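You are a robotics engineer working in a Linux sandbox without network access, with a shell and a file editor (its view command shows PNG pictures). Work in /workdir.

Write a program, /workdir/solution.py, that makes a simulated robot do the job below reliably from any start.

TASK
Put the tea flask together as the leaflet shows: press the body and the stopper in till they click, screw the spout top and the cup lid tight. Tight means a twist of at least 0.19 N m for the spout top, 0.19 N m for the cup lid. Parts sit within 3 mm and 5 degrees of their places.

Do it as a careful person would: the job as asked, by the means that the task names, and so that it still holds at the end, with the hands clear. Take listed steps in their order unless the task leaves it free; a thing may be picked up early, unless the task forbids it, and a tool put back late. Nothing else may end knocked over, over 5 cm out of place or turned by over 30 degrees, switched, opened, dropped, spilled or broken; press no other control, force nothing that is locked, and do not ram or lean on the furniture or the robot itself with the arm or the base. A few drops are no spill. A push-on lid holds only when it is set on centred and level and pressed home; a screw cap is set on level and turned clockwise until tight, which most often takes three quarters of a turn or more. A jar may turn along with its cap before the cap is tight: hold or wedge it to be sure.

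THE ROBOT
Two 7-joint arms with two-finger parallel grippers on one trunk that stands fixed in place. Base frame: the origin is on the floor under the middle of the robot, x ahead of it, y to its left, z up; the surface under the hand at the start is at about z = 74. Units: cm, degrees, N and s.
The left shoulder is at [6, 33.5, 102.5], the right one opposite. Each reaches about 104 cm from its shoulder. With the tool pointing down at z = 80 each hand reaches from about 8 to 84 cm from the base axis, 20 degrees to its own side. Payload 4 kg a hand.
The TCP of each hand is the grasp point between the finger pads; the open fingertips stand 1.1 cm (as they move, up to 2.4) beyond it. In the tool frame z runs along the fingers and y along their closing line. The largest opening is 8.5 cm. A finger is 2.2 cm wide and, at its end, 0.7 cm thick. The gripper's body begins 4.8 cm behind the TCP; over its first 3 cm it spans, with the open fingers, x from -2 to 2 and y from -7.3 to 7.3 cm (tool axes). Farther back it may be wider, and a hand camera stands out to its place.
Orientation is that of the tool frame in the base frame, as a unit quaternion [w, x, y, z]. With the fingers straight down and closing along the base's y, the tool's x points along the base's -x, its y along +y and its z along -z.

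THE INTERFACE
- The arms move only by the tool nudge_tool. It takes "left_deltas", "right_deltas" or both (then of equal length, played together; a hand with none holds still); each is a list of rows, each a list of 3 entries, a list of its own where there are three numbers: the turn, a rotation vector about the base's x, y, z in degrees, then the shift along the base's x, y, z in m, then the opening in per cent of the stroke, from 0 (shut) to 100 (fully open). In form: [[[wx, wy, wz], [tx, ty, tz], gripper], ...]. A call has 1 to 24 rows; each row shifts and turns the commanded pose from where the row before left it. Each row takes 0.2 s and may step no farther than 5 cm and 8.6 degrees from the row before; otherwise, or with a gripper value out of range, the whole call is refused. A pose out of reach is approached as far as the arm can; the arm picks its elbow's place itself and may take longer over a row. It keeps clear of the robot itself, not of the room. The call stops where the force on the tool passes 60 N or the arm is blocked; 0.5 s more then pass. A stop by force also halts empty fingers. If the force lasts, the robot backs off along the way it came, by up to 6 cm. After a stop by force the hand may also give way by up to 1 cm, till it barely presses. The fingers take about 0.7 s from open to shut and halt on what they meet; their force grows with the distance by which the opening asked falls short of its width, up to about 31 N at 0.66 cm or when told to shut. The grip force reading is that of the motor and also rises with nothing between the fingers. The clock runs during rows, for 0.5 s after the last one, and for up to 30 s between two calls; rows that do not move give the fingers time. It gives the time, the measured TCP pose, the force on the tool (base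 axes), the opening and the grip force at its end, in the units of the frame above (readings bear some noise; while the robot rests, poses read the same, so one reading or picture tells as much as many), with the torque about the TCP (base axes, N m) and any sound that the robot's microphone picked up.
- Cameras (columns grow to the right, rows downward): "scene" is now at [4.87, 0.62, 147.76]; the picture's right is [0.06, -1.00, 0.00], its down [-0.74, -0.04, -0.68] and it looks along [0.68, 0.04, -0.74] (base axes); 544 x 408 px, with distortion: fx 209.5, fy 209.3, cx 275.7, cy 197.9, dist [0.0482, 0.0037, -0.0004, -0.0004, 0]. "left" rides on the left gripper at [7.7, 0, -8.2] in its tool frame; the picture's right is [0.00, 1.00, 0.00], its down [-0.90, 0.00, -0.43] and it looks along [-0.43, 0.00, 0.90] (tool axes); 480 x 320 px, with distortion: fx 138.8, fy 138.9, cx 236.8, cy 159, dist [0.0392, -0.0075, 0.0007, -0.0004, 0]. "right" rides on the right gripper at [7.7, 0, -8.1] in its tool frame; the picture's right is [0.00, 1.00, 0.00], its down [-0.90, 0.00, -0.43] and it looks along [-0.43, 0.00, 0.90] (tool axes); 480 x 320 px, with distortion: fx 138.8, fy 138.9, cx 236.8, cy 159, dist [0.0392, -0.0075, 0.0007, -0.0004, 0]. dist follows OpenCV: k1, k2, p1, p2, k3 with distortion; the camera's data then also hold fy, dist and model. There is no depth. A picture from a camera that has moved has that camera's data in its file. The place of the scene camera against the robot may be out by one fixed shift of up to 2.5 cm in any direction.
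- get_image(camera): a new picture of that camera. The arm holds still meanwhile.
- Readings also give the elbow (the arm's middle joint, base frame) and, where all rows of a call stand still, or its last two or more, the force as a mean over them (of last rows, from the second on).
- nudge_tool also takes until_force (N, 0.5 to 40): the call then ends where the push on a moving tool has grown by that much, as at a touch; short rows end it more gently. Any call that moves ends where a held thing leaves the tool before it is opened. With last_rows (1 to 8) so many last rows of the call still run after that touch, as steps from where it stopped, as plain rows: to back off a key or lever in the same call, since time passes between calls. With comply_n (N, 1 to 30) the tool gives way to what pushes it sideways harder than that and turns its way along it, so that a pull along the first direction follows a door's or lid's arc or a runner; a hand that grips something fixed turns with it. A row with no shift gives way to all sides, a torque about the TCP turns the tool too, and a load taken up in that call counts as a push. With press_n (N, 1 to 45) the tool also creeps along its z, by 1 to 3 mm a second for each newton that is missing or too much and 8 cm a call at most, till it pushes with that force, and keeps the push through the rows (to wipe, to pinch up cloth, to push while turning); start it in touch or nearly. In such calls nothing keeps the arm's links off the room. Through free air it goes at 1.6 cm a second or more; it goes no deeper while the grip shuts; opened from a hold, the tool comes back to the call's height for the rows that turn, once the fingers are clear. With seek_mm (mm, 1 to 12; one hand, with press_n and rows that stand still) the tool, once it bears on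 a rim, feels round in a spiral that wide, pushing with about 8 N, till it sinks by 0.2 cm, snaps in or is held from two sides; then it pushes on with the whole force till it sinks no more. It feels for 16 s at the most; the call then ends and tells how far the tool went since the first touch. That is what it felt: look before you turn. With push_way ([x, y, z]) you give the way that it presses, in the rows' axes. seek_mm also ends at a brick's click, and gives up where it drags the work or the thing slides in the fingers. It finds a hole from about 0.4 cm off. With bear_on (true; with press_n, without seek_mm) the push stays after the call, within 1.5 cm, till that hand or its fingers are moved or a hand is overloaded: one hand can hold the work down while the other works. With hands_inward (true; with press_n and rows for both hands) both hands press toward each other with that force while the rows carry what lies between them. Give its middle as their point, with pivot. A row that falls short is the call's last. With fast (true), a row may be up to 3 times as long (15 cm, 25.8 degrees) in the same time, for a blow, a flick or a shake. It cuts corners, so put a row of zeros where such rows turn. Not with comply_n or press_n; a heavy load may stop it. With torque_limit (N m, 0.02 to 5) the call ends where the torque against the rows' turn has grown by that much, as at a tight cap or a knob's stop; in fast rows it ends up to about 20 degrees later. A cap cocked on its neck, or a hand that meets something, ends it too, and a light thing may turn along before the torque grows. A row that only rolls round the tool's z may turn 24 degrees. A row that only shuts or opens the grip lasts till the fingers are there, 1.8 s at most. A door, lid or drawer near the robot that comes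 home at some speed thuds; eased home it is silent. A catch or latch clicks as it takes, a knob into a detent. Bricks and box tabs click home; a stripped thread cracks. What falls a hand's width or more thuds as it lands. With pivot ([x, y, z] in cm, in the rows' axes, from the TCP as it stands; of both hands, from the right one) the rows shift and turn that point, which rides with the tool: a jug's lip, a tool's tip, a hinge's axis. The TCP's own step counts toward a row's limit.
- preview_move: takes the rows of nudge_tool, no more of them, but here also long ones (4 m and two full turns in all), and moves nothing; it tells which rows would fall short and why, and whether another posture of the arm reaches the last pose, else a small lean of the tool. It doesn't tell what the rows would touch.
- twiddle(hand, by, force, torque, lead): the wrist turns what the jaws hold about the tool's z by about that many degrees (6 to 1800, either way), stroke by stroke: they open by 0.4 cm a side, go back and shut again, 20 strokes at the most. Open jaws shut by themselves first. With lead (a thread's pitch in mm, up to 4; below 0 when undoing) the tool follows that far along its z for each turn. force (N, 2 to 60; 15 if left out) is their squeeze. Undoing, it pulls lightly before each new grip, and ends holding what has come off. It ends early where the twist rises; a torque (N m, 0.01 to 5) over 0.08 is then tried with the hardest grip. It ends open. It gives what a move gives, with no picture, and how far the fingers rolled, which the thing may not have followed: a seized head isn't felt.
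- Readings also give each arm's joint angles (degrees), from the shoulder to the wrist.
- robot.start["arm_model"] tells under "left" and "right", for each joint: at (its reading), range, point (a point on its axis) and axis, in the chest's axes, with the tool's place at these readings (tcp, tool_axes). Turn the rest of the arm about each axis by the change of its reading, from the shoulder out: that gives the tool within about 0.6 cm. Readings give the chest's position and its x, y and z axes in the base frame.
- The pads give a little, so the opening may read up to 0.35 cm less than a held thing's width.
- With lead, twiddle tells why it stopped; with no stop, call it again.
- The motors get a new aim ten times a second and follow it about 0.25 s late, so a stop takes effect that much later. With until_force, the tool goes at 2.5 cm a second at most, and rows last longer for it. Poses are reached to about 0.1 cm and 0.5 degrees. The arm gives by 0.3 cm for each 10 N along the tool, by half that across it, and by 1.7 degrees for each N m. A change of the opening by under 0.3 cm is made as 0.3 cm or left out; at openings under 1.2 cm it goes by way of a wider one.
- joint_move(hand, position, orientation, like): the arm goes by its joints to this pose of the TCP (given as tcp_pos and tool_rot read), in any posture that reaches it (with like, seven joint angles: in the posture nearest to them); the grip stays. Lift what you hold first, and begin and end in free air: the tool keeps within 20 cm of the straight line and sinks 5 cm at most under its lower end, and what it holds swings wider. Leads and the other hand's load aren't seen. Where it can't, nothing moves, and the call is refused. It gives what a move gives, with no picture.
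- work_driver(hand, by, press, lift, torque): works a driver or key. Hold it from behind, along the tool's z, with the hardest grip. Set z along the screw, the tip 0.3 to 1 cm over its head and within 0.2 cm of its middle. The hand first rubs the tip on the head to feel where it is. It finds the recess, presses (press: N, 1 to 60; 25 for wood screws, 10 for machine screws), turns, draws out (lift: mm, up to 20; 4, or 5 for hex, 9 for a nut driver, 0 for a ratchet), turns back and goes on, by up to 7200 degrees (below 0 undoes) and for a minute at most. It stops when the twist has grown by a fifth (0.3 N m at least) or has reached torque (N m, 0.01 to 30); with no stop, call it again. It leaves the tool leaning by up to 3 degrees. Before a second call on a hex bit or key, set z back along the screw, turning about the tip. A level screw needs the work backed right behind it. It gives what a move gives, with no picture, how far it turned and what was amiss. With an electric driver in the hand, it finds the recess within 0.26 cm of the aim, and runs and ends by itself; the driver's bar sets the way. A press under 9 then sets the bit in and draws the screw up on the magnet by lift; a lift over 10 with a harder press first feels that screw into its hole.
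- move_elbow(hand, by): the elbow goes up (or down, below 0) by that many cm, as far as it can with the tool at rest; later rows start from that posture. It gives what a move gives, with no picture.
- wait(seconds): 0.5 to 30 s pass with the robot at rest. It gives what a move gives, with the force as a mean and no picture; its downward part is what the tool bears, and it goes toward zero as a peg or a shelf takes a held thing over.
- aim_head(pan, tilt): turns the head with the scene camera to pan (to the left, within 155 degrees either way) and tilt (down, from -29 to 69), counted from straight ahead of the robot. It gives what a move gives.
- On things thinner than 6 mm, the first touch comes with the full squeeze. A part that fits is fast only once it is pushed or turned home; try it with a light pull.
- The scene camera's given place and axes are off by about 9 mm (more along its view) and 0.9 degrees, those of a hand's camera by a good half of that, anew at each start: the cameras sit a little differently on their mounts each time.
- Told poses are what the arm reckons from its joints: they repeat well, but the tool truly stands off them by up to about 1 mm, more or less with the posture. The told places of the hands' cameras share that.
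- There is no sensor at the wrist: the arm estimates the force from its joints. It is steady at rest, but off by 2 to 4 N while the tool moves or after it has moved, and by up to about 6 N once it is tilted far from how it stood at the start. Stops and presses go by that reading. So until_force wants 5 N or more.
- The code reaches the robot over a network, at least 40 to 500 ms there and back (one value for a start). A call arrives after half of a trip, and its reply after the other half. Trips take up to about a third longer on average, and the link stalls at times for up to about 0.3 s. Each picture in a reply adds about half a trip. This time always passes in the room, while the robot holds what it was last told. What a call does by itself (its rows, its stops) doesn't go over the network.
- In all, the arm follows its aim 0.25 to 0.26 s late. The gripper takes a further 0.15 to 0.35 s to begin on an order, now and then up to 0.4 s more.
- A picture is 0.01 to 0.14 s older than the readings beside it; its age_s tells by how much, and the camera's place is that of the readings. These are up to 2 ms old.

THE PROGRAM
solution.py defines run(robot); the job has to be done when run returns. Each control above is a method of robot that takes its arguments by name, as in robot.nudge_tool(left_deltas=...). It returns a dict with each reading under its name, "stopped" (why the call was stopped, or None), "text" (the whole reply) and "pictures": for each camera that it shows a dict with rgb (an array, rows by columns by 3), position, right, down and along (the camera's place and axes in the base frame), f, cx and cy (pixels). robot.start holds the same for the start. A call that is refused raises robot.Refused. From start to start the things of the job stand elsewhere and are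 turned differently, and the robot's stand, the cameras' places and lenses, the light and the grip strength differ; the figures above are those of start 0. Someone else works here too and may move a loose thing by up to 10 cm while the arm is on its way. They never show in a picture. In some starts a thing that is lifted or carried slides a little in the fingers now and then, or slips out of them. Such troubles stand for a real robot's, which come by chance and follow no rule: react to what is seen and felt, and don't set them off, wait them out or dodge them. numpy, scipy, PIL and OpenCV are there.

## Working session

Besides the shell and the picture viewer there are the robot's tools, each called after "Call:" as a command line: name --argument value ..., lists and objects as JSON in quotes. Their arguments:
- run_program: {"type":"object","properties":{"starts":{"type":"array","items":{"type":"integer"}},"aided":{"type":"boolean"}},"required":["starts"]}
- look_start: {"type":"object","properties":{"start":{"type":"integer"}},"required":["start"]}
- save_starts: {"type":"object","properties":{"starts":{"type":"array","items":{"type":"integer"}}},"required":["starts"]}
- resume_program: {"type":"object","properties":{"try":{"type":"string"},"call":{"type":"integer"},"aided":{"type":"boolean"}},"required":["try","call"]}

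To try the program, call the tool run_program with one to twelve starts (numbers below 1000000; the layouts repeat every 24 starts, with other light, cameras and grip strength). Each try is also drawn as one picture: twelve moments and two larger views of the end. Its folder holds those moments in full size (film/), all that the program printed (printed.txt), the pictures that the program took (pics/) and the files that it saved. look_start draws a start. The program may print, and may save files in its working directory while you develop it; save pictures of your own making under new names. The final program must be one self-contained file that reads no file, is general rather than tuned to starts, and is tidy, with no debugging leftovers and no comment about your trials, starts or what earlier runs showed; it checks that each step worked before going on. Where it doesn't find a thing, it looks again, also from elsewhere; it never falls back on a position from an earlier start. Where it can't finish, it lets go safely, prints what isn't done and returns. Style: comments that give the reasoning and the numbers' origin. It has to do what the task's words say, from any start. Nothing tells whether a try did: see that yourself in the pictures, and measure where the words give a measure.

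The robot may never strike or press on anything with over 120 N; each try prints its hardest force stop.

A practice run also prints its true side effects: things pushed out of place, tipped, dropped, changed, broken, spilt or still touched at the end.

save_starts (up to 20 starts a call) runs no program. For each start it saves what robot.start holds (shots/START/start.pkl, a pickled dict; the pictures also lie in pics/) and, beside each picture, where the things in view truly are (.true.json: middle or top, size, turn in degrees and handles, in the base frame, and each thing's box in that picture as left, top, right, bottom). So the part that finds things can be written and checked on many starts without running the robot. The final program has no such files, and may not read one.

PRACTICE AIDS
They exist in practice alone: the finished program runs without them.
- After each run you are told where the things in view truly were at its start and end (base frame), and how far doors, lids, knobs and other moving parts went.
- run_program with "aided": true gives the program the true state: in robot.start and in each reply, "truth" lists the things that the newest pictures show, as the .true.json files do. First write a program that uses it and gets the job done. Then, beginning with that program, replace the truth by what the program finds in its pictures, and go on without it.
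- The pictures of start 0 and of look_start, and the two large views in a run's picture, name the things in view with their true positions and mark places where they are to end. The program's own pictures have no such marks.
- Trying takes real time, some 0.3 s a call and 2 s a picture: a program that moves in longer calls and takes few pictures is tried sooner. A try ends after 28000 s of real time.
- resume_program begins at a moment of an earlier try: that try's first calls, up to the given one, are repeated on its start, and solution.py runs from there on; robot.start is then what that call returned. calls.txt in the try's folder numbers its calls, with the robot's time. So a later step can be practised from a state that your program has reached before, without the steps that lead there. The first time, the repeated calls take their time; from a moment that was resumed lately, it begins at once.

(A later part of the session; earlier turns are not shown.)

```bash
cd /workdir; sed -n 1,330p src/60_job*
```

```text
# ---------------------------------------------------------------------------------------------
# Keeping track of the parts
# ---------------------------------------------------------------------------------------------

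FOUND = 0.45              # a part that is there scores over a half, clutter and shadows under 0.4
FAR = 5.0                 # the doubt about a place that only the scene camera has given
FAINT = 0.32              # enough where it is expected: bare steel may mirror the table
# The right hand turns over between these two poses, high above everything. With them go joint
# angles that have the elbow up; the last are those at home.
HIGH_DOWN, DOWN_POSTURE = Pose(np.array([50.0, -39.0, 108.0]), pointing(0)), [-9, 20, 0, 77, 0, 83, 8]
HIGH_LEVEL, LEVEL_POSTURE = level_pose(HOME, 20, 34), [-40, 40, -11, 107, 121, -100, -32]
HOME_POSTURE = [-9, 18, 0, 124, 0, 68, 9]


class Watcher:
    """Moves the cameras about and keeps the bench up to date."""

    def __init__(self, robot):
        self.robot = robot
        self.left, self.right = Hand(robot, "left"), Hand(robot, "right")
        self.bench = Bench(self.left, self.right)
        self.mounts = {"left": Mount(0.7, 5.0), "right": Mount(0.7, 5.0), "scene": Mount(2.0, 0.2)}
        self.doubt = {}               # how far each known place may be off
        self.stay = {}                # a new token for a part each time it has been moved
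        self.lost = {}                # where the missing parts were last seen, or None
        self.surveyed = False

    def take(self, camera):
        shot = self.robot.get_image(camera=camera)["pictures"][camera]
        picture = Picture(camera, shot, [box for hand in (self.left, self.right)
                                         for box in hand.boxes(hand.side == camera)])
        return self.prepared(picture)

    def prepared(self, picture):
        self.mounts[picture.camera].correct(picture)
        picture.survey_table(self.bench.leaflet, 1.0 if picture.camera == "scene" else 0.3)
        return picture

    def record(self, part, pose, doubt):
        """Enters a part at a new place."""
        self.lost.pop(part, None)
        self.bench.poses[part], self.doubt[part], self.stay[part] = pose, doubt, object()

    def lose(self, part, spot):
        self.bench.poses.pop(part, None)
        self.lost[part] = spot

    def sure(self, but):
        """The other parts whose places are known well enough to tell what they hide."""
        return [(part, pose) for part, pose in self.bench.others(but) if self.doubt[part] < 1.5]

    # Moving about

    def travel(self, hand, goal, also=()):
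        obstacles = np.array([*self.bench.obstacles(hand), *also])
        way = self.bench.way(hand, hand.pose, goal, hand.load, obstacles)
        if way is None:
            raise Mishap(f"the {hand.side} hand has no way to its goal")
        hand.move(*way, step=3.6)

    def park(self, hand):
        if hand is self.right and self.bench.station:
            self.leave_station()
        if np.linalg.norm(hand.pose.p - hand.home.p) > 2:
            self.travel(hand, hand.home)
        if hand.swivel > 30:
            hand.swing(hand.home, HOME_POSTURE)

    def make_room(self, hand):
        """Only one hand at a time works over the table."""
        if hand is self.right:
            self.park(self.left)
        elif not self.bench.station:
            self.park(self.right)
        if hand.swivel > 80:
            self.park(hand)

    def back_off(self):
        """The right hand lets go of the flask, draws back and rises."""
        right = self.right
        self.park(self.left)
        if self.bench.station == "holding":
            right.open()
            self.bench.station = "watching"
            right.move(right.pose.shifted(-WATCH_FROM * EY), step=1.5)
        right.move(right.pose.shifted(max(0, 94 - right.pose.p[2]) * UP), HIGH_LEVEL, step=3.0)

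    def leave_station(self):
        self.back_off()
        self.right.swing(HIGH_DOWN, DOWN_POSTURE)
        self.bench.station = None

    def free_hands(self):
        return (self.left,) if self.bench.station else (self.left, self.right)

    def visit(self, spot, distance):
        """Brings the nearest free hand's camera to a spot. Returns that hand, or None if none can."""
        for hand in sorted(self.free_hands(), key=lambda hand: flat(spot - hand.shoulder)):
            for extra in (0, 4, 8):
                view = self.bench.view(hand, spot, distance + extra)
                if view:
                    self.make_room(hand)
                    self.travel(hand, view)
                    return hand
        return None

    # Looking

    def locate(self, picture, part):
        """A sighting of a part at or near its known place, or None."""
        pose, doubt, others = self.bench.poses[part], self.doubt[part], self.sure(part)
        distance = np.linalg.norm(pose.p - picture.pose.p)
        picture.exclude([other for other in others if np.linalg.norm(other[1].p - picture.pose.p) < distance])
        best = examine(picture, part, pose, others=others)
        if best.score < 0.55 or doubt > 1:
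            tilt = min(part.tilts, key=lambda tilt: abs(tilt - pose.tilt))
            area = square(pose.world(part.middle), doubt + 1.5)
            best = max([best] + likeliest(picture, part, [tilt], area, others), key=lambda s: s.score)
        expected = doubt < FAR and flat(best.fit.pose.p - pose.p) < 0.8
        return best if best.score > (FAINT if expected else FOUND) else None

    def look(self, hand, target=None):
        """Checks and refines the places of the parts that a hand's camera sees well. A part that
        should plainly be there and isn't counts as lost. Tells whether the target was found."""
        picture, mount, poses = self.take(hand.side), self.mounts[hand.side], self.bench.poses
        distance = {part: np.linalg.norm(pose.world(part.middle) - picture.pose.p)
                    for part, pose in poses.items()}
        for part in sorted(poses, key=distance.get):
            pose, others = poses[part], self.sure(part)
            plain = (part in PARTS and distance[part] < min(32, 1.6 * (picture.pose.p[2] - TABLE))
                     and picture.inside(picture.project(pose.world(part.middle)), 25)
                     and visible_edges(picture, part, pose, others)[4] > 0.8)
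            if not plain and part is not target:
                continue
            sighting = self.locate(picture, part)
            if sighting is None:
                if part is target or (self.doubt[part] < 1 and distance[part] < 24):
                    self.lose(part, pose.world(part.middle))
                continue
            # An error of a pixel grows with the distance, and again as the view gets more slanted.
            seen, doubt = sighting.fit.pose, 0.6 * (distance[part] / 30) ** 2
            moved = flat(seen.world(part.middle) - pose.world(part.middle))
            if moved > max(self.doubt[part], 2.0 if len(mount.notes) < 12 else 1.0):
                self.record(part, seen, doubt)
            elif part is target or doubt < self.doubt[part]:
                poses[part], self.doubt[part] = seen, doubt
            if seen.tilt < 5 and len(mount.notes) < 60:
                mount.note(picture, part, seen, others, self.stay[part], seen)
        if len(mount.notes) > mount.solved:
            mount.solve()
        return target in poses

    def calibrate(self, hand):
        """Looks at one part from several sides and heights, which tells how the camera sits."""
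        mount, poses = self.mounts[hand.side], self.bench.poses
        self.make_room(hand)
        for turned, distance, aside in ((0, 16, (0, 0)), (75, 10, (-1, 3)), (20, 15, (6, -7)),
                                        (-70, 8, (3, 2)), (-20, 7, (0, -1))):
            targets = [part for part in poses if poses[part].tilt < 5]
            targets.sort(key=lambda part: abs(flat(poses[part].p - hand.shoulder) - 52)
                         + 12 * (part in (BASKET, LID, RING)))       # these show the weakest edges
            for part in targets:
                view = self.bench.view(hand, poses[part].world(part.middle), distance, turned, aside)
                if view:
                    self.travel(hand, view)
                    self.look(hand, part)
                    break
            if turned != -20:             # places are no better yet than the camera is known
                for part in poses:
                    self.doubt[part] = max(self.doubt[part], 1.4)
        if len(mount.notes) < 3:
            raise GiveUp(f"the {hand.side} camera shows none of the parts")

    def find_leaflet(self):
        """Returns a picture of the whole table, with the leaflet found in it."""
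        for pan, tilt in ((0, 52), (0, 44), (14, 48), (-14, 48)):
            self.robot.aim_head(pan=pan, tilt=tilt)
            picture = self.take("scene")
            self.bench.leaflet = Leaflet.find(picture)
            if self.bench.leaflet:
                return self.prepared(picture)
        raise GiveUp("the leaflet isn't to be seen, so the arms can't keep clear of it")

    def survey(self):
        """Finds the leaflet and the parts, and learns how the three cameras sit."""
        bench = self.bench
        for hand in (self.left, self.right):
            hand.swing(hand.home, HOME_POSTURE)
        scene, rough = self.find_leaflet(), {}
        # The plainest parts first, so that the grey ones can't be mistaken for them.
        for part in (BOOT, STOPPER, SLEEVE, SPOUT, RING, CUP, BODY, BASKET, LID):
            found = likeliest(scene, part, part.tilts[:1], ROOM, list(rough.items()), 6)
            if found and found[0].score > FOUND:
                rough[part] = found[0].fit.pose
                self.record(part, rough[part], FAR)
            else:
                self.lose(part, None)
        for hand in (self.right, self.left):
            self.calibrate(hand)
        for part in sorted(rough, key=lambda part: -rough[part].p[1]):
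            if part in bench.poses and self.doubt[part] > 1:
                self.confirm(part)
        for part, pose in rough.items():
            if part in bench.poses and pose.tilt < 5 and flat(bench.poses[part].p - pose.p) < FAR:
                self.mounts["scene"].note(scene, part, pose, (), part, bench.poses[part])
        self.mounts["scene"].solve()
        bench.leaflet = Leaflet.find(self.prepared(scene)) or bench.leaflet
        self.surveyed = True

    def confirm(self, part):
        hand = self.visit(self.bench.poses[part].world(part.middle), 12 + part.height / 2)
        return hand is not None and self.look(hand, part)

    def search_near(self, part, spot):
        """Looks for a part, lying in any way, around a spot, and then closely at what might be it."""
        hand = self.visit(np.array([*spot[:2], TABLE]), 20)
        if hand is None:
            return False
        found = likeliest(self.take(hand.side), part, part.tilts, square(spot, 17), self.sure(part))
        for sighting in found[:2]:
            middle = sighting.fit.pose.world(part.middle)
            hand = sighting.score > 0.35 and self.visit(middle, 10 + part.height / 2)
            if hand:
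                close = likeliest(self.take(hand.side), part, part.tilts, square(middle, 5), self.sure(part))
                if close and close[0].score > FOUND:
                    self.record(part, close[0].fit.pose, 0.3)
                    return True
        return False

    def search(self, part):
        """Finds a lost part: where it was last, then from the head, then spot by spot."""
        if self.lost[part] is not None and self.search_near(part, self.lost[part]):
            return
        self.park(self.left)
        for hand in (self.left, self.right) if self.bench.station else (self.right,):
            self.park(hand)
            found = likeliest(self.take("scene"), part, part.tilts, ROOM, self.sure(part))
            for sighting in found[:2]:
                if sighting.score > 0.35 and self.search_near(part, sighting.fit.pose.world(part.middle)):
                    return
        if not any(self.search_near(part, spot) for spot in grid([38, 58, 78], [32, 12, -8, -28, -44])):
            raise GiveUp(f"the {part.name} can't be found")


# ---------------------------------------------------------------------------------------------
# The job
# ---------------------------------------------------------------------------------------------

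TOUCH, BUMP = 6.0, 10.0   # N; the force reading wanders by up to 4 N in a move
PRESS = 35.0              # N; push fits take 30 N at the most
TIGHT = 0.4               # N m; twice what is asked, because the wrist's reading is rough


class Job(Watcher):
    def __init__(self, robot):
        super().__init__(robot)
        self.built = []               # the parts that are in their seats
        self.perched = None           # the next part's pose while it sits on the flask
        self.attempts = 0             # at mounting it
        self.fast = set()             # the parts that have had their full press or twist

    # Picking up and setting down

    def grasp(self, hand, part, pose, tool, width):
        """Comes down on a part from straight above and grips it."""
        hand.aim = min(width + PLAY, STROKE)
        hand.move(tool.shifted((hand.pose.p[2] - tool.p[2]) * UP), rest=3)
        if hand.feel_down(hand.pose.p[2] - tool.p[2], 0.45, BUMP) > 0.4:
            raise Mishap(f"the fingers met something on the way to the {part.name}")
        if np.abs(hand.pose.p - tool.p).max() > 0.12:
            hand.settle(tool)
        if not hand.close(width):
            raise Mishap(f"the fingers didn't get hold of the {part.name}")
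        hand.load = Load(part, centred(hand.pose.inverse() @ pose), width)

    def pick(self, part, grasp):
        """Takes a part from the table, after a last look from just above it: it may have been moved."""
        hand, tool, poses = grasp.hand, grasp.tool, self.bench.poses
        planned = poses[part]
        self.make_room(hand)
        hand.aim = STROKE
        self.travel(hand, self.bench.hover(part, planned, tool, grasp.width))
        if not self.look(hand, part):
            raise Mishap(f"the {part.name} isn't where it was")
        pose, R = poses[part], tool.R
        axis = 0 if part is RING else 2
        if part is RING or 20 < pose.tilt < 160:
            R = leaning(bearing(pose.R[:, axis]) - bearing(planned.R[:, axis])) @ R
        tool, width = part.grip(pose, R)
        if (flat(tool.p - grasp.tool.p) > 1.5 or np.linalg.norm(turn_between(R, grasp.tool.R)) > 12
                or self.bench.difficulty(hand, part, pose, tool, width,
                                         self.bench.obstacles(hand, part)) == np.inf):
            raise Mishap(f"the {part.name} lies otherwise than planned")
        self.doubt[part] = 2.0
        self.grasp(hand, part, pose, tool, width)
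        del poses[part]
        hand.move(hand.pose.shifted(2 * UP), step=1.0)

    def set_down(self, hand, tool, pose):
        part, _, width = hand.load
        self.travel(hand, tool.shifted(1.8 * UP))
        hand.feel_down(hand.pose.p[2] - tool.p[2], 0.2, TOUCH)      # it may have slid down a little
        hand.open(width + PLAY)
        if pose.tilt < 60:
            pose = part.resting(pose.world(part.middle), leaning(bearing(pose.R[:, 0])))
        self.record(part, pose, 2.0)
        hand.move(self.bench.hover(part, pose, tool, width), step=1.2)
        hand.open()
        self.look(hand, part)

    def set_out(self):
        """Makes one move toward having all parts ready. Tells whether one was needed."""
        bench = self.bench
        zone = np.array(bench.work_zone(True))
        unready = [part for part, pose in bench.poses.items() if not bench.ready(part, pose)]
        if not unready:
            return False
        # First what is in the way; the body last, so that the hands needn't pass it standing.
        unready.sort(key=lambda part: (part is BODY and bench.clearance(
            bench.poses[part].world(part.hull), zone) > 1.5, part is bench.flask))
        crowding = [part for part, pose in bench.poses.items() if part in PARTS and part not in unready
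                    and any(flat(pose.p - bench.poses[other].p) < 13 for other in unready)]
        for part in unready if bench.station else unready + crowding:
            move = bench.next_move(part, self.free_hands())
            if move:
                grasp, release = move
                self.pick(part, grasp)
                self.set_down(grasp.hand, *release)
                return True
        if not bench.station:
```

```bash
cd /workdir; sed -n 330,660p src/60_job*
```

```text
        if not bench.station:
            raise GiveUp(f"no hand can get at the {unready[0].name}")
        self.leave_station()
        return True

    # At the flask

    def take_station(self, hold):
        """Brings the right hand level beside the flask, and has it hold the body if asked."""
        bench, right = self.bench, self.right
        watch = level_pose(bench.site, WATCH_FROM)
        if bench.station is None:
            self.park(self.left)
            right.aim = STROKE
            self.travel(right, HIGH_DOWN)
            right.swing(HIGH_LEVEL, LEVEL_POSTURE)
            bench.station = "watching"
        if bench.station == "watching" and np.linalg.norm(right.pose.p - watch.p) > 1.5:
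            self.back_off()
            right.move(watch.shifted(7 * UP), step=3.0)
            if right.feel_down(7, 0.5, BUMP) > 1:
                raise Mishap("something lies in the right hand's way")
        if hold and bench.station != "holding":
            picture, flask = self.take("right"), bench.flask
            fit = fit_edges(picture, flask, bench.poses[flask], (0.5, 0.1, 0.3), reach=6.0)
            self.check_flask(picture, fit)
            right.move(level_pose(fit.pose.p, 3), step=2.0)
            right.play([level_pose(fit.pose.p, 0)], 0.5, until_force=BUMP)
            right.settle(level_pose(fit.pose.p, 0))
            bench.station = "holding"
            if not right.close(2 * BODY.radius):
                self.back_off()
                self.lose(flask, bench.site)
                raise Mishap("the right hand didn't get hold of the flask")

    def check_flask(self, picture, fit):
        if likeness(picture, self.bench.flask, fit, ground=0) < FAINT:
            self.lose(self.bench.flask, self.bench.site)
            raise Mishap("the flask isn't where it was")

    def seat_pose(self, part, height):
        """A part's pose on the flask's axis, with its underside that high over the table."""
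        return Pose(np.array([*self.bench.poses[self.bench.flask].p[:2], TABLE + height]), np.eye(3))

    def load_pose(self):
        return self.left.pose @ self.left.load.pose

    def holding_at(self, spot):
        """The left tool's pose that holds its load upright with its underside at a spot. The fingers
        close along y, so only the right camera need tell how the load sits in them."""
        load = self.left.load
        axis = load.pose.R[:, 2]
        R = pointing(0, np.degrees(np.arctan2(axis[0], -axis[2])))
        if np.linalg.norm(turn_between(self.left.pose.R, R)) < 1.0:
            R = self.left.pose.R
        return Pose(spot - R @ load.pose.p, R)

    def sight_flask(self, part):
        """Measures the flask's axis with the left camera, which looks down past the held part."""
        bench, host, load = self.bench, JOINTS[part].host, self.left.load
        picture, flask = self.take("left"), bench.flask
        pose, held = bench.poses[flask], [(load.part, self.load_pose())]
        fit = fit_edges(picture, flask, pose, (0.3, 0.3, 0.02), others=held, reach=5.0)
        if bench.station != "holding":
            self.check_flask(picture, fit)
        if host in (BASKET, SPOUT):               # these needn't be quite on the body's axis
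            seat = JOINTS[host].seat * UP
            fit = fit_edges(picture, host, fit.pose.shifted(seat), (0.1, 0.1, 0.02), reach=2.0,
                            others=held + [(assembled([BODY, RING]), fit.pose)])
        bench.poses[flask] = Pose(np.array([*fit.pose.p[:2], TABLE]), np.eye(3))

    def side_picture(self, others=()):
        """A picture by the right camera, shifted so that it has the flask where the left hand has it."""
        picture, flask = self.take("right"), self.bench.flask
        pose = self.bench.poses[flask]
        fit = fit_edges(picture, flask, pose, (0.3, 0.15, 0.15), others=others, reach=6.0)
        picture.pose = picture.pose.shifted(pose.p - fit.pose.p)
        return picture

    def sight_load(self):
        """Measures with the right camera how the load has slid and tipped between the fingers.
        Tells whether it could."""
        left, flask = self.left, self.bench.flask
        part, expected = left.load.part, self.load_pose()
        picture = self.side_picture([(part, expected)])
        fits = [fit_edges(picture, part, expected.shifted(dx * EX + dz * UP), (0.3, 0.1, 0.3), (0, 4, 0),
                          [(flask, self.bench.poses[flask])], 5.0)
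                for dx, dz in ((0, 0), (0, -0.5), (0.4, 0), (-0.4, 0))]
        fit = max(fits, key=lambda fit: fit.match - 0.1 * np.linalg.norm(fit.pose.p - expected.p))
        clear = fit.match > 0.4 and fit.share > 0.3
        if clear:
            left.load = left.load._replace(pose=centred(left.pose.inverse() @ fit.pose))
        return clear or fit.match > 0.28

    def height(self):
        return self.load_pose().p[2] - TABLE

    def insert(self, part):
        """Lines the held part up over the flask and lowers it a little way into or onto its host."""
        left, joint, flask = self.left, JOINTS[part], self.bench.flask
        above, ready = flask.height + 1.3, joint.mouth + 0.35
        left.clicked = False
        self.travel(left, self.holding_at(self.seat_pose(part, above).p - (part.radius + 3.2) * EX))
        self.sight_flask(part)
        left.move(self.holding_at(self.seat_pose(part, above).p), step=2.0)
        seen = self.sight_load()
        # x is measured against the flask itself, so where the part catches, y is tried on both sides.
        for offset in (0, 0.1, -0.1, 0.2, -0.2):
            left.settle(self.holding_at(self.seat_pose(part, self.height()).p + offset * EY))
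            if left.feel_down(self.height() - ready, 0.3, BUMP) > 0.4:
                raise Mishap(f"the {part.name} met the flask too soon")
            for _ in range(3):
                seen |= self.sight_load()
                if not seen:
                    raise Mishap(f"the {part.name} has turned in the fingers")
                before = left.pose.p
                left.settle(self.holding_at(self.seat_pose(part, ready).p + offset * EY))
                if np.linalg.norm(left.pose.p - before) < 0.25:
                    break
            if left.feel_down(0.9, 0.08, TOUCH) < 0.3:
                return
            left.move(left.pose.shifted(0.7 * UP), step=0.5)
        raise Mishap(f"the {part.name} doesn't go in")

    def press_home(self, part):
        """Arm and pads give by 0.5 cm for each 10 N, so the press is aimed well past the seat."""
        for _ in range(2):
            if not self.left.clicked:
                self.left.feel_down(2.6, 0.14, PRESS)
        if not self.left.clicked:
            raise Mishap(f"the {part.name} didn't click")
        self.fast.add(part)

    def screw_tight(self, part):
        """Lets a cap level itself on its thread, and turns it with a new grip on the flask's axis."""
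        tool, width = part.grip(self.seat_pose(part, min(self.height(), JOINTS[part].stop)), pointing(0))
        self.left.open(width + 0.8)
        self.left.settle(tool)
        if not any("rose to the torque" in self.left.twist(900, TIGHT) for _ in range(3)):
            raise Mishap(f"the {part.name} doesn't get tight")
        self.fast.add(part)

    def withdraw(self, part):
        left = self.left
        left.open(part.width(part.reach, np.inf) + 1.4)
        left.move(left.pose.shifted(1.5 * UP), step=0.6, rest=0)
        left.move(left.pose.shifted(7 * UP), step=2.0)

    def find_on_flask(self, part):
        """The part's pose if the right camera shows it on the flask, in its seat or higher up."""
        flask, joint = self.bench.flask, JOINTS[part]
        below = [(flask, self.bench.poses[flask])]
        picture = self.side_picture([(part, self.seat_pose(part, joint.seat))])
        best = (0.4, None)                # it scores about 0.5 or more if there, and 0.3 or less if not
        for height in np.arange(joint.seat, joint.mouth + 0.5, 0.4):
            fit = fit_edges(picture, part, self.seat_pose(part, height), (0.15, 0.08, 0.25), (0, 3, 0), below)
            score = likeness(picture, part, fit, ground=0) - 0.03 * (height > joint.seat)
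            if score > best[0]:
                best = (score, fit.pose)
        return best[1]

    def is_seated(self, part, pose):
        """The task allows 3 mm and 5 degrees."""
        off = pose.p - self.seat_pose(part, JOINTS[part].seat).p
        return (pose.tilt < 4 and np.hypot(off[0], off[2]) < 0.27
                and (part in self.fast or part not in PRESSED + SCREWED))

    def search(self, part):
        """A part that went missing over the flask may well be on it."""
        spot, flask = self.lost[part], self.bench.poses.get(self.bench.flask)
        if (self.bench.station and flask is not None and part is PARTS[len(self.built)]
                and spot is not None and flat(spot - flask.p) < 9):
            self.perched = self.find_on_flask(part)
            if self.perched:
                del self.lost[part]
                return
        super().search(part)

    def mount(self, part):
        """Brings a part to the flask, or takes it where it sits on it, and makes it fast."""
        bench, left = self.bench, self.left
        pose, self.perched = self.perched, None
        try:
            self.take_station(hold=part not in (BODY, SLEEVE))
            if pose is None:
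                grasps = bench.grasps(left, part, bench.poses[part], [0])
                if not grasps:
                    raise Mishap(f"the {part.name} is hemmed in")
                self.pick(part, grasps[0])
                self.insert(part)
            else:
                self.regrip(part, pose)
            left.feel_down(max(0, self.height() - JOINTS[part].stop) + 0.1, 0.2, TOUCH)
            if part in PRESSED:
                self.press_home(part)
            if part in SCREWED:
                self.screw_tight(part)
            self.withdraw(part)
        finally:
            if part not in bench.poses and left.load is None:
                self.lose(part, bench.site)

    def regrip(self, part, pose):
        """Grips a part that sits on the flask. One that is cocked or still on the rim is set on anew,
        and so is a cap that got tight short of its seat: that has crossed its thread."""
        left, joint = self.left, JOINTS[part]
        height = pose.p[2] - TABLE if part in SCREWED else max(pose.p[2] - TABLE, joint.stop)
        tool, width = part.grip(Pose(np.array([*pose.p[:2], TABLE + height]), np.eye(3)), pointing(0))
        left.aim = STROKE
        self.travel(left, tool.shifted((part.height - part.reach + 2) * UP), part.footprints(pose))
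        self.grasp(left, part, pose, tool, width)
        crossed = part in SCREWED and part in self.fast
        self.fast.discard(part)
        if crossed and "come off" not in left.twist(-1100, 3 * TIGHT):
            left.open(width + PLAY)
            raise Mishap(f"the {part.name} doesn't come off")
        if crossed or pose.tilt > 4 or height > joint.mouth - 0.3:
            left.move(left.pose.shifted((self.bench.flask.height + 1.3 - self.height()) * UP), step=0.5)
            self.insert(part)

    def add(self, part):
        """Counts a part as built in: from now on it and those before it are one thing."""
        bench = self.bench
        self.built.append(part)
        self.perched, self.attempts, self.left.clicked = None, 0, False
        if part is not BOOT:
            pose = bench.poses.pop(bench.flask)
            bench.flask = assembled(self.built)
            self.record(bench.flask, pose, 0.2)
        print(f"the {part.name} is in place")

    def attempt(self, part):
        self.attempts += 1
        if part is BOOT:
            self.add(part)
        elif self.attempts > 8:
            raise GiveUp(f"the {part.name} won't take its seat")
        else:
            self.mount(part)

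    def recover(self):
        """Gets the hands empty and up after a mishap."""
        for hand in self.free_hands():
            load = hand.load
            if load and not hand.holds(load.width):
                self.lose(load.part, hand.pose.p)
                hand.load = None
            if hand.load is None and hand.aim == 0:
                hand.open(hand.opening + PLAY)
            low = hand.pose.p[2] < 90 or flat(hand.pose.p - self.bench.site) < 9 and hand.pose.p[2] < 100
            if low:
                hand.play([hand.pose.shifted((4 if hand.load else 8) * UP)], 1.0, until_force=2 * BUMP)
            if hand.load:
                spots = self.bench.free_spots(load.part, hand.pose.p)
                for tilt in sorted(load.part.tilts):
                    release = self.bench.carry(hand, hand.pose, load, spots, tilt, lambda pose: True)
                    if release:
                        self.set_down(hand, *release)
                        break
                else:
                    raise GiveUp(f"there is no room to put the {load.part.name} down")
            hand.aim = STROKE

    def finish(self):
        """Takes the hands away, and sees from the head that the flask stands by itself."""
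        self.park(self.left)
        if self.bench.station:
            self.back_off()
        else:
            self.park(self.right)
        picture, flask = self.take("scene"), self.bench.flask
        self.check_flask(picture, fit_edges(picture, flask, self.bench.poses[flask], (0.5, 0.5, 0.5)))

    def step(self):
        """Does what is next. Tells whether the job is done."""
        if not self.surveyed:
            self.survey()
        while self.lost:
            self.search(next(iter(self.lost)))
        if self.perched:
            part = PARTS[len(self.built)]
            (self.add if self.is_seated(part, self.perched) else self.attempt)(part)
        elif self.set_out():
            pass
        elif len(self.built) < len(PARTS):
            self.attempt(PARTS[len(self.built)])
        else:
            self.finish()
            return True
        return False

    def work(self):
        for mishaps in range(20):
            try:
                if mishaps:
                    self.recover()
                while not self.step():
                    pass
                return
            except Mishap as mishap:
                print(mishap)
        raise GiveUp("too much has gone wrong")

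    def let_go(self):
        """Puts down what is held and takes the hands away, as far as that can still be done."""
        for action in (self.recover, lambda: self.park(self.left), lambda: self.park(self.right)):
            try:
                action()
            except (GiveUp, Mishap) as reason:
                print(reason)


def run(robot):
    job = Job(robot)
    try:
        job.work()
        print("the flask is together")
    except GiveUp as reason:
        job.let_go()
        missing = ", ".join(part.name for part in PARTS[len(job.built):]) or "standing the flask up"
        print(f"stopped: {reason}; not done: {missing}")
```

```bash
cd /workdir; cat dev/lp.py dev/vt.py dev/ed.py dev/build.sh tmp/p2.py; cat dev/debug.py
```

```text
exec(open('/workdir/dev/vt.py').read())
from data import loadpic
def partof(k): return {p.name:p for p in PARTS}[k] if isinstance(k,str) else assembled(PARTS[:k])
def getpic(run,n):
    D=pickle.load(open(run+'/pics.pkl','rb')); d=[x for x in D if x['n']==n][0]
    fs=sorted(glob.glob(run+'/pics/*.png'))[3:]
    if len(fs)>len(D): fs=fs[len(fs)-len(D):]
    pic=Picture(d['cam'],loadpic(fs[n-1]),[(Pose(*f),b) for f,b in d['boxes']]); corr(pic,d['error']); pic.file=fs[n-1]
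    lf=None
    if d['leaflet']: lf=Leaflet(d['leaflet'][0],bearing(d['leaflet'][1][:,0]))
    pic.survey_table(lf,0.3); d['P']={partof(k):Pose(*v) for k,v in d['poses'].items()}
    return pic,d
def draw(run,n,scale=2):
    pic,d=getpic(run,n); im=cv2.resize((255*(pic.rgb/255)**0.8).astype(np.uint8),None,fx=scale,fy=scale,interpolation=cv2.INTER_CUBIC)
    items=[(P,q,(0,255,0),pic.pose) for P,q in d['P'].items() if not any(f[1]==(P.name if P in PARTS else len(P.outlines)) for f in d['fits'])]
    best={}
    for who,k,p0,p1,m,s,cp in d['fits']:
        if k not in best or m>best[k][0]+0.02: best[k]=(m,p1,cp)
    items+=[(partof(k),Pose(*p1),[(255,0,255),(255,255,0),(0,255,255)][i%3],Pose(*cp)) for i,(k,(m,p1,cp)) in enumerate(best.items())]
    for P,q,col,cp in items:
        pic.pose=cp
        for u in visible_edges(pic,P,q,[(A,a) for A,a,_,_ in items if A is not P and A in PARTS])[1]: cv2.circle(im,tuple(int(x) for x in (16*((u+.5)*scale-.5))),10,col,-1,cv2.LINE_AA,4)
    return im
if __name__=='__main__':
    # lp.py cols scale run:n[@x0,y0,x1,y1] ...
    ims=[]; sc=float(sys.argv[2])
    for a in sys.argv[3:]:
        crop=None
        if '@' in a: a,c=a.split('@'); crop=[int(int(x)*sc) for x in c.split(',')]
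        r,n=a.split(':'); im=draw(glob.glob(f'runs/{r}')[0],int(n),sc)
        if crop: im=im[crop[1]:crop[3],crop[0]:crop[2]].copy()
        ims.append(label(im,a))
    H=max(i.shape[0] for i in ims); W=max(i.shape[1] for i in ims)
    sheet([np.pad(i,((0,H-i.shape[0]),(0,W-i.shape[1]),(0,0))) for i in ims],int(sys.argv[1]))
import sys,glob,json,numpy as np,cv2
sys.path.insert(0,'/workdir/dev')
src=''.join(open(f).read() for f in sorted(glob.glob('/workdir/src/*.py')))
exec(compile(src,'sol','exec'))
from data import loadpic,loadrun
NM={'flask boot':BOOT,'flask body':BODY,'cork sleeve':SLEEVE,'carry ring':RING,'tea basket':BASKET,'strainer lid':LID,'spout top':SPOUT,'stopper':STOPPER,'cup lid':CUP}
def q2R(q): return Rotation.from_quat([q[1],q[2],q[3],q[0]]).as_matrix()
def truepose(t):
    P=NM[t['name']]; c=np.array(t['centre'])
    R=leaning(t['yaw'],t['tilt'])
    if P is RING: c=c-1.55*heading(t['yaw'])
    return Pose(c-R@P.middle,R)
CAM=Pose(np.array([7.7,0,-8.15]),np.column_stack([[0,1,0],[-.9028,0,-.43],[-.43,0,.9028]]))
def overlay(pic,items,scale=6,size=None,others=()):
    part,pose=items[0][:2]
    c=pic.project(pose.world(part.middle)); s=size or int(max(14,1.25*np.linalg.norm(part.hull-part.middle,axis=1).max()/pic.pixel_size(pose.world(part.middle))))
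    k=300/(2*s)
    M=np.array([[k,0,-k*(c[0]-s)],[0,k,-k*(c[1]-s)]])
    im=cv2.warpAffine(pic.rgb,M,(300,300),flags=cv2.INTER_CUBIC).clip(0,255); im=(255*(im/255)**0.8).astype(np.uint8)
    for it,col in zip(items,[(0,255,0),(255,0,255),(255,255,0)]):
        pts,uv,n,w,sh=visible_edges(pic,it[0],it[1],others)
        for u in uv: cv2.circle(im,tuple(int(x) for x in (16*(M@[*u,1]))),12,col,-1,cv2.LINE_AA,4)
    return im
def sheet(ims,cols,out='/workdir/tmp/a.png'):
    while len(ims)%cols: ims.append(np.zeros_like(ims[0]))
    cv2.imwrite(out,np.vstack([np.hstack(ims[i:i+cols]) for i in range(0,len(ims),cols)])[:,:,::-1])
def label(im,t):
    cv2.putText(im,t,(3,14),0,0.5,(0,0,0),3); cv2.putText(im,t,(3,14),0,0.5,(255,255,0),1); return im
def boxes_from(l,own):
    out=[]
    for h in ('left','right'):
        b=hand_boxes(l[h+'_grip_width'])
        out.append((Pose(np.array(l[h+'_tcp_pos']),q2R(l[h+'_tool_rot'])),b[:-4] if h==own else b))
    return out
import pickle,os
GW={'flask boot':6.2,'cork sleeve':5.9,'carry ring':5.4,'tea basket':4.2,'strainer lid':1.2,'spout top':5.5,'stopper':2.4,'cup lid':5.5,'flask body':5.2}
def corr(pic,c): pic.pose=pic.told@Pose(np.array(c[:3]),turn(np.array(c[3:])))
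def entries(run):
    """(picture, list of (part, true pose, held), tag)"""
    out=[]
    for l in loadrun(run):
        shot=loadpic(l['file']); cam=l['cam']; tag=l['tag']; n,_,k=tag.rpartition(' ')
        held=n if k in('gripped','lifted','carried','mid','under') or (k in('low','high') and '015' in run) else None
        if 'left_tcp_pos' in l: bx=boxes_from(l,cam)
        else: bx=[]
        pic=Picture(cam,shot,bx); pic.file=l['file']
        if not bx and cam!='scene':
            w=GW[n]+(0 if held else 2) if n in GW else 8.5
            pic.robot_boxes=[(pic.told@CAM.inverse(),hand_boxes(min(w,8.5))[:-4])]
        items=[]
        for name,t in l['T'].items():
            if name not in NM: continue
            t=dict(t)
            if name=='flask body':
                if held==name and '015' in run: t['yaw']=0
                elif t['tilt']>45: t['yaw']=BODYYAW[run]
            elif t['tilt']>8: continue
            elif t['tilt']<3: t['tilt']=0
            items.append((NM[name],truepose(t),held==name))
        out.append((pic,items,tag))
    return out
BODYYAW={}
for run in glob.glob('runs/01[35]_*'):
    s=int(run.split('start')[1])%24
    BODYYAW[run]=[t['yaw'] for t in json.load(open(f'shots/{s}/pics/000_scene.true.json'))['things'] if t['name']=='flask body'][0]
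RUNS=sorted(BODYYAW)
def sub(f,*pairs):
    f='/workdir/src/'+f+'.py' if '/' not in f else f
    s=open(f).read()
    for a,b in zip(pairs[::2],pairs[1::2]):
        assert s.count(a)==1,(f,s.count(a),a[:70])
        s=s.replace(a,b)
    open(f,'w').write(s)
def between(f,a,b,new):
    f='/workdir/src/'+f+'.py' if '/' not in f else f
    s=open(f).read(); assert s.count(a)==1,(f,s.count(a),a)
    i=s.index(a); j=s.index(b,i+1) if b else len(s)
    open(f,'w').write(s[:i]+new+s[j:])
#!/bin/bash
cd /workdir
if [ "$1" = final ]; then cat src/*.py > solution.py; else cat src/*.py dev/debug.py $@ > solution.py; fi
python3 -c "exec(open('solution.py').read())" && wc -l solution.py
__name__='x'
exec(open('/workdir/tmp/p1.py').read())
def order(B):
    todo=[p for p,pose in B.poses.items() if not B.ready(p,pose)]
    return sorted(todo,key=lambda p:(p is BODY and B.clearance(B.poses[p].world(p.hull),np.array(B.work_zone(True)))>1.5, p is B.flask))
for k in range(int(sys.argv[1]),24,2):
    B,st=setup(k); t0=time.time(); txt=[]
    if B.leaflet is None: B.leaflet=Leaflet([88,0],0)
    for it in range(16):
        todo=order(B)
        if not todo: break
        for p in todo:
            mv=B.next_move(p,(B.left,B.right))
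            if mv: break
            txt.append('!'+p.name[-4:])
        else:
            txt.append('STUCK '+str([(p.name,B.poses[p].p.round()) for p in todo])); break
        g,(tool,pose)=mv; B.poses[p]=pose
        txt.append(f'{p.name[-4:]}{g.hand.side[0].upper()}{g.hand.angles(g.tool)[1]:.0f}>{pose.p[0]:.0f},{pose.p[1]:.0f}'+(f't{pose.tilt:.0f}' if pose.tilt>5 else ''))
    print(k,round(time.time()-t0),' '.join(txt),flush=True)


# ===== DEVELOPMENT ONLY =====
import pickle as _pk, time as _tm, traceback as _tb, builtins as _bi
_NM={'flask boot':BOOT,'flask body':BODY,'cork sleeve':SLEEVE,'carry ring':RING,'tea basket':BASKET,'strainer lid':LID,'spout top':SPOUT,'stopper':STOPPER,'cup lid':CUP}
class _D: t=0; T={}; lines=[]; n=0; calls=0; job=None; pics=[]
def _log(*a):
    _D.lines.append(f'{_D.t:6.1f} c{_D.calls} '+' '.join(str(np.round(x,2)) if isinstance(x,(np.ndarray,float)) else str(x) for x in a))
def print(*a):
    _log('PRINT',*a)
    if 'is in place' not in str(a[0]): _bi.print(f'{_D.t:.0f}',*a)
class _R:
    def __init__(s,r): s.r=r; s.start=r.start; s.Refused=r.Refused
    def __getattr__(s,name):
        def f(**kw):
            rep=getattr(s.r,name)(**kw); _D.calls+=1; _D.t=rep.get('t',_D.t)
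            for t in rep.get('truth',[]):
                if t['name'] in _NM: _D.T[_NM[t['name']]]=t
            if name!='get_image':
                h=kw.get('hand') or ('left' if 'left_deltas' in kw else 'right')
                extra=[l for l in rep['text'].split('\n') if l!=rep['stopped'] and not l.startswith(('t:','left_','right_','chest','head','left joints allow','right joints allow','hardest','stops so','stopped'))]
                opt={k:v for k,v in kw.items() if k in('until_force','press_n','seek_mm','by')}
                _log('   .',name[:5],h[0],len(kw.get(h+'_deltas',[])),opt or '',rep[h+'_tcp_pos'],'F',rep[h+'_force'],'w',rep[h+'_grip_width'],'q',[round(q) for q in rep[h+'_joint angles']],rep['stopped'] or '',extra or '')
            return rep
        return f
def _true(part):
    t=_D.T.get(part)
    if t is None: return None
    c=np.array(t['centre'],float)
    return c-1.55*heading(t['yaw']) if part is RING else c
def _err(part,pose):
    p=part if part in PARTS else BOOT; c=_true(p)
    return '' if c is None else f"err{np.round(pose.world(p.middle)-c,2)} tilt{_D.T[p]['tilt']}"
def _wrap(cls,name,before=None,after=None):
    f=getattr(cls,name)
    def g(s,*a,**k):
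        if before: before(s,*a,**k)
        r=f(s,*a,**k)
        if after: after(s,r,*a,**k)
        return r
    setattr(cls,name,g)
def _key(p): return p.name if p in PARTS else len(p.outlines)
def _took(s,pic,cam):
    _D.n+=1; _D.pic=pic; _log('  pic',_D.n,cam,'call',_D.calls)
    _D.pics.append(dict(n=_D.n,call=_D.calls,cam=cam,error=s.mounts[cam].error.copy(),boxes=[(tuple(f),b) for f,b in pic.robot_boxes],poses={_key(p):tuple(q) for p,q in s.bench.poses.items()},
        load=[(_key(h.load.part),tuple(h.pose@h.load.pose)) for h in (s.left,s.right) if h.load],fits=[],truth={p.name:t for p,t in _D.T.items()},leaflet=s.bench.leaflet and tuple(s.bench.leaflet.pose)))
_wrap(Watcher,'take',after=_took)
_wrap(Watcher,'locate',after=lambda s,r,pic,part:_log('    locate',part.name,'none' if r is None else f'{r.score:.2f} D{np.linalg.norm(r.fit.pose.p-pic.pose.p):.0f} '+_err(part,r.fit.pose)))
_wrap(Watcher,'record',before=lambda s,part,pose,d:_log('  record',part.name,pose.p,round(pose.tilt),d,_err(part,pose)))
_wrap(Watcher,'lose',before=lambda s,part,spot:_log('  LOSE',part.name,spot,_true(part)))
for _n in ('calibrate','survey'): _wrap(Watcher,_n,after=lambda s,r,*a:_log('CAL',{k:(len(m.notes),m.error.round(2).tolist()) for k,m in s.mounts.items()}))
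_wrap(Watcher,'search_near',before=lambda s,part,spot:_log('SEARCH',part.name,spot,_true(part)))
_wrap(Job,'pick',before=lambda s,part,g:_log('PICK',part.name,g.hand.side,g.tool.p,np.round(g.hand.angles(g.tool)),round(g.cost,1)))
_wrap(Job,'set_down',before=lambda s,h,tool,pose:_log('SET',pose.p,round(pose.tilt),np.round(h.angles(tool))))
_wrap(Job,'mount',before=lambda s,part:_log('MOUNT',part.name,s.perched and s.perched.p))
_wrap(Job,'sight_flask',after=lambda s,r,part:_log('  flask',s.bench.poses[s.bench.flask].p,_err(s.bench.flask,s.bench.poses[s.bench.flask])))
_wrap(Job,'sight_load',after=lambda s,r:_log('  load',r,s.left.load.pose.p,'pitch',s.left.angles(s.holding_at(HOME))[1],'at',s.load_pose().p,_err(s.left.load.part,s.load_pose())))
_wrap(Job,'find_on_flask',after=lambda s,r,part:_log('  onflask',r and (r.p-s.seat_pose(part,JOINTS[part].seat).p),r and float(r.tilt),_D.T.get(part,{}).get('foot_top_z'),_D.T.get(part,{}).get('tilt')))
_fe=fit_edges
def fit_edges(picture,part,pose,shift,*a,**k):
    r=_fe(picture,part,pose,shift,*a,**k)
    import sys
    who=sys._getframe(1).f_code.co_name
    if who not in('examine','note') and _D.pics:
        _D.pics[-1]['fits'].append((who,_key(part),tuple(pose),tuple(r.pose),r.match,r.share,tuple(picture.pose)))
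        _log('      fit',who,part.name,r.pose.p-pose.p,'tilt',float(r.pose.tilt),'m',float(r.match),'s',float(r.share))
    return r
_lk=likeness
def likeness(picture,part,fit,ground=0.75):
    r=_lk(picture,part,fit,ground)
    import sys
    who=sys._getframe(1).f_code.co_name
    if who!='examine': _log('      like',who,part.name,float(r))
    return r
_run=run
def run(robot):
    _D.lines=[]; _D.T={}; _D.n=0; _D.calls=0; _D.pics=[]; _D.t=0; t0=_tm.process_time()
    try: _run(_R(robot))
    except Exception: _bi.print(_tb.format_exc()[-900:])
    _bi.print('cpu',round(_tm.process_time()-t0),'pics',_D.n,'calls',_D.calls)
    open('log.txt','w').write('\n'.join(_D.lines)+'\n'); _pk.dump(_D.pics,open('pics.pkl','wb'))
```

```bash
cd /workdir; cat tmp/p1.py; grep -v '   \. \|locate\|  pic\|      fit' runs/023_start12/log.txt | tail -20; grep -v '   \. \|locate\|  pic\|      fit' runs/023_start8/log.txt | sed -n 10,45p
```

```text
exec(open('/workdir/dev/vt.py').read())
import time
class FR:
    def __init__(s,st): s.start=st
def setup(k):
    st=pickle.load(open(f'shots/{k}/start.pkl','rb')); r=FR(st)
    L,Rr=Hand(r,'left'),Hand(r,'right'); B=Bench(L,Rr)
    for t in json.load(open(f'shots/{k}/pics/000_scene.true.json'))['things']:
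        if t['name'] in NM:
            P=NM[t['name']]; p=truepose(t); B.poses[P]=P.resting(p.world(P.middle),p.R)
    if os.path.exists(f'tmp/lf{k}.pkl'): B.leaflet=Leaflet(*pickle.load(open(f'tmp/lf{k}.pkl','rb')))
    return B,st
if __name__=='__main__' and len(sys.argv)>1 and sys.argv[1]=='lf':
    for k in range(24):
        B,st=setup(k); pic=Picture('scene',st['pictures']['scene'],[]); pic.survey_table(None,1); lf=Leaflet.find(pic)
        names=[t['name'] for t in json.load(open(f'shots/{k}/pics/000_scene.true.json'))['things'] if t['name'] not in NM]
        print(k,len(B.poses),None if lf is None else (lf.pose.p[:2].round(),round(bearing(lf.pose.R[:,0]))),names[:3])
        if lf: pickle.dump((lf.pose.p,bearing(lf.pose.R[:,0])),open(f'tmp/lf{k}.pkl','wb'))
  18.2 c6   record strainer lid [68.02 15.36 74.  ] 0 5.0 err[-1.38 -1.84  0.02] tilt0
  51.5 c16 CAL {'left': (0, [0.0, 0.0, 0.0, 0.0, 0.0, 0.0]), 'right': (15, [-0.29, -0.25, -0.87, 0.66, -0.28, -0.06]), 'scene': (0, [0.0, 0.0, 0.0, 0.0, 0.0, 0.0])}
  78.2 c27 CAL {'left': (15, [0.25, 0.23, -0.48, -0.5, 0.58, 0.4]), 'right': (15, [-0.29, -0.25, -0.87, 0.66, -0.28, -0.06]), 'scene': (0, [0.0, 0.0, 0.0, 0.0, 0.0, 0.0])}
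 104.8 c38 CAL {'left': (23, [0.27, 0.25, -0.44, -0.43, 0.54, 0.47]), 'right': (18, [-0.28, -0.24, -0.84, 0.7, -0.33, -0.01]), 'scene': (7, [-0.27, -0.33, -0.26, -0.06, -0.75, 0.39])}
 104.8 c38 PICK cork sleeve left [79.46 15.93 79.14] [-13.  15.] 0.4
 124.4 c45 SET [64.5 26.5 74. ] 0 [-7. 15.]
 131.7 c48   record cork sleeve [64.5 26.5 74. ] 0 2.0 err[0.1 0.1 0. ] tilt0
 134.8 c51 PICK spout top right [ 75.86 -14.11  77.43] [16. 15.] 0.4
 154.7 c58 SET [48.  7. 74.] 0 [24. 15.]
 163.3 c61   record spout top [48.  7. 74.] 0 2.0 err[-0.1  0.1  0. ] tilt0
 166.6 c64 PICK cup lid right [ 65.68 -10.56  78.22] [21.  0.] 0.0
 180.2 c71 SET [51. 19. 74.] 0 [49.  0.]
 188.3 c74   record cup lid [51. 19. 74.] 0 2.0 err[-0.2 -0.1  0. ] tilt0
 191.4 c77 PICK tea basket left [ 47.91 -16.19  81.54] [-50.   0.] 0.0
 213.1 c85 SET [51.  29.5 74. ] 0 [-5.  0.]
 222.1 c88   record tea basket [51.  29.5 74. ] 0 2.0 err[0.   0.1  0.05] tilt0
 225.2 c91 PICK boot left [69.75  7.43 76.15] [-22.   0.] 0.3
 237.3 c97 SET [43. -5. 74.] 0 [-46.   0.]
 244.8 c100   record boot [43. -5. 74.] 0 2.0 err[-0.1  0.1  0. ] tilt0
 257.1 c105 PRINT stopped: no hand can get at the body; not done: boot, body, cork sleeve, carry ring, tea basket, strainer lid, spout top, stopper, cup lid
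  53.2 c16 CAL {'left': (0, [0.0, 0.0, 0.0, 0.0, 0.0, 0.0]), 'right': (8, [0.0, 0.29, -0.63, -0.09, 0.4, 0.4]), 'scene': (0, [0.0, 0.0, 0.0, 0.0, 0.0, 0.0])}
  78.2 c27 CAL {'left': (10, [0.13, 0.1, -0.07, -0.04, 0.37, -0.23]), 'right': (8, [0.0, 0.29, -0.63, -0.09, 0.4, 0.4]), 'scene': (0, [0.0, 0.0, 0.0, 0.0, 0.0, 0.0])}
 100.3 c36 CAL {'left': (13, [0.09, 0.13, -0.03, 0.1, 0.51, -0.28]), 'right': (11, [-0.0, 0.25, -0.64, -0.21, 0.42, 0.43]), 'scene': (8, [0.81, -1.05, 1.77, 0.01, 0.1, -0.51])}
 100.3 c36 PICK stopper right [ 66.59 -17.69  77.36] [15.  0.] 0.0
 113.9 c43 SET [42.  7. 74.] 0 [48.  0.]
 121.9 c46   record stopper [42.  7. 74.] 0 2.0 err[-0.1  0.   0. ] tilt0
 125.2 c49 PICK spout top right [ 78.75 -29.46  77.43] [ 3. 15.] 0.4
 140.7 c55 SET [63. 13. 74.] 0 [39. 15.]
 149.5 c58   record spout top [63. 13. 74.] 0 2.0 err[-0.2 -0.1  0. ] tilt0
 152.8 c61 PICK carry ring right [47.36 -1.85 76.18] [33.  0.] 0.0
 165.1 c67 SET [43.5 23.5 74. ] 0 [57.  0.]
 172.8 c70   record carry ring [43.5 23.5 74. ] 0 2.0 err[-0.23 -0.11  0.  ] tilt0
 176.0 c73 PICK tea basket left [71.74  7.07 81.75] [-22.  15.] 0.4
 196.7 c81 SET [57. 22. 74.] 0 [27. 15.]
 204.5 c84   record tea basket [57. 22. 74.] 0 2.0 err[ 0.   -0.2   0.05] tilt0
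 207.6 c87 PICK strainer lid left [80.07  5.8  77.79] [-21.  25.] 0.6
 219.6 c93 SET [57.  32.5 74. ] 0 [59. 25.]
 228.0 c96   record strainer lid [57.  32.5 74. ] 0 2.0 err[0.   0.   0.03] tilt0
 231.7 c99 PICK boot right [51.24 12.88 76.15] [46.  0.] 0.0
 250.1 c106 SET [43. -5. 74.] 0 [38. -0.]
 257.6 c109   record boot [43. -5. 74.] 0 2.0 err[-0.2  0.   0. ] tilt0
 260.5 c112 PICK body left [69.75 28.88 77.67] [30.  0.] 0.2
 278.9 c119 SET [76.89 33.56 76.6 ] 90 [-18.  -0.]
 286.3 c122   record body [76.89 33.56 76.6 ] 90 2.0 err[-0.3 -0.4  0. ] tilt90
 289.6 c125 PICK body left [68.6  36.6  77.53] [162. -30.] 3.5
 289.6 c125 PRINT the left hand has no way to its goal
 295.6 c126 PICK body left [68.6  36.6  77.53] [162. -30.] 3.5
 295.6 c126 PRINT the left hand has no way to its goal
 295.6 c126 PICK body left [68.6  36.6  77.53] [162. -30.] 3.5
 295.6 c126 PRINT the left hand has no way to its goal
 295.6 c126 PICK body left [68.6  36.6  77.53] [162. -30.] 3.5
 295.6 c126 PRINT the left hand has no way to its goal
 295.6 c126 PICK body left [68.6  36.6  77.53] [162. -30.] 3.5
 295.6 c126 PRINT the left hand has no way to its goal
 295.6 c126 PICK body left [68.6  36.6  77.53] [162. -30.] 3.5
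 295.6 c126 PRINT the left hand has no way to its goal
```

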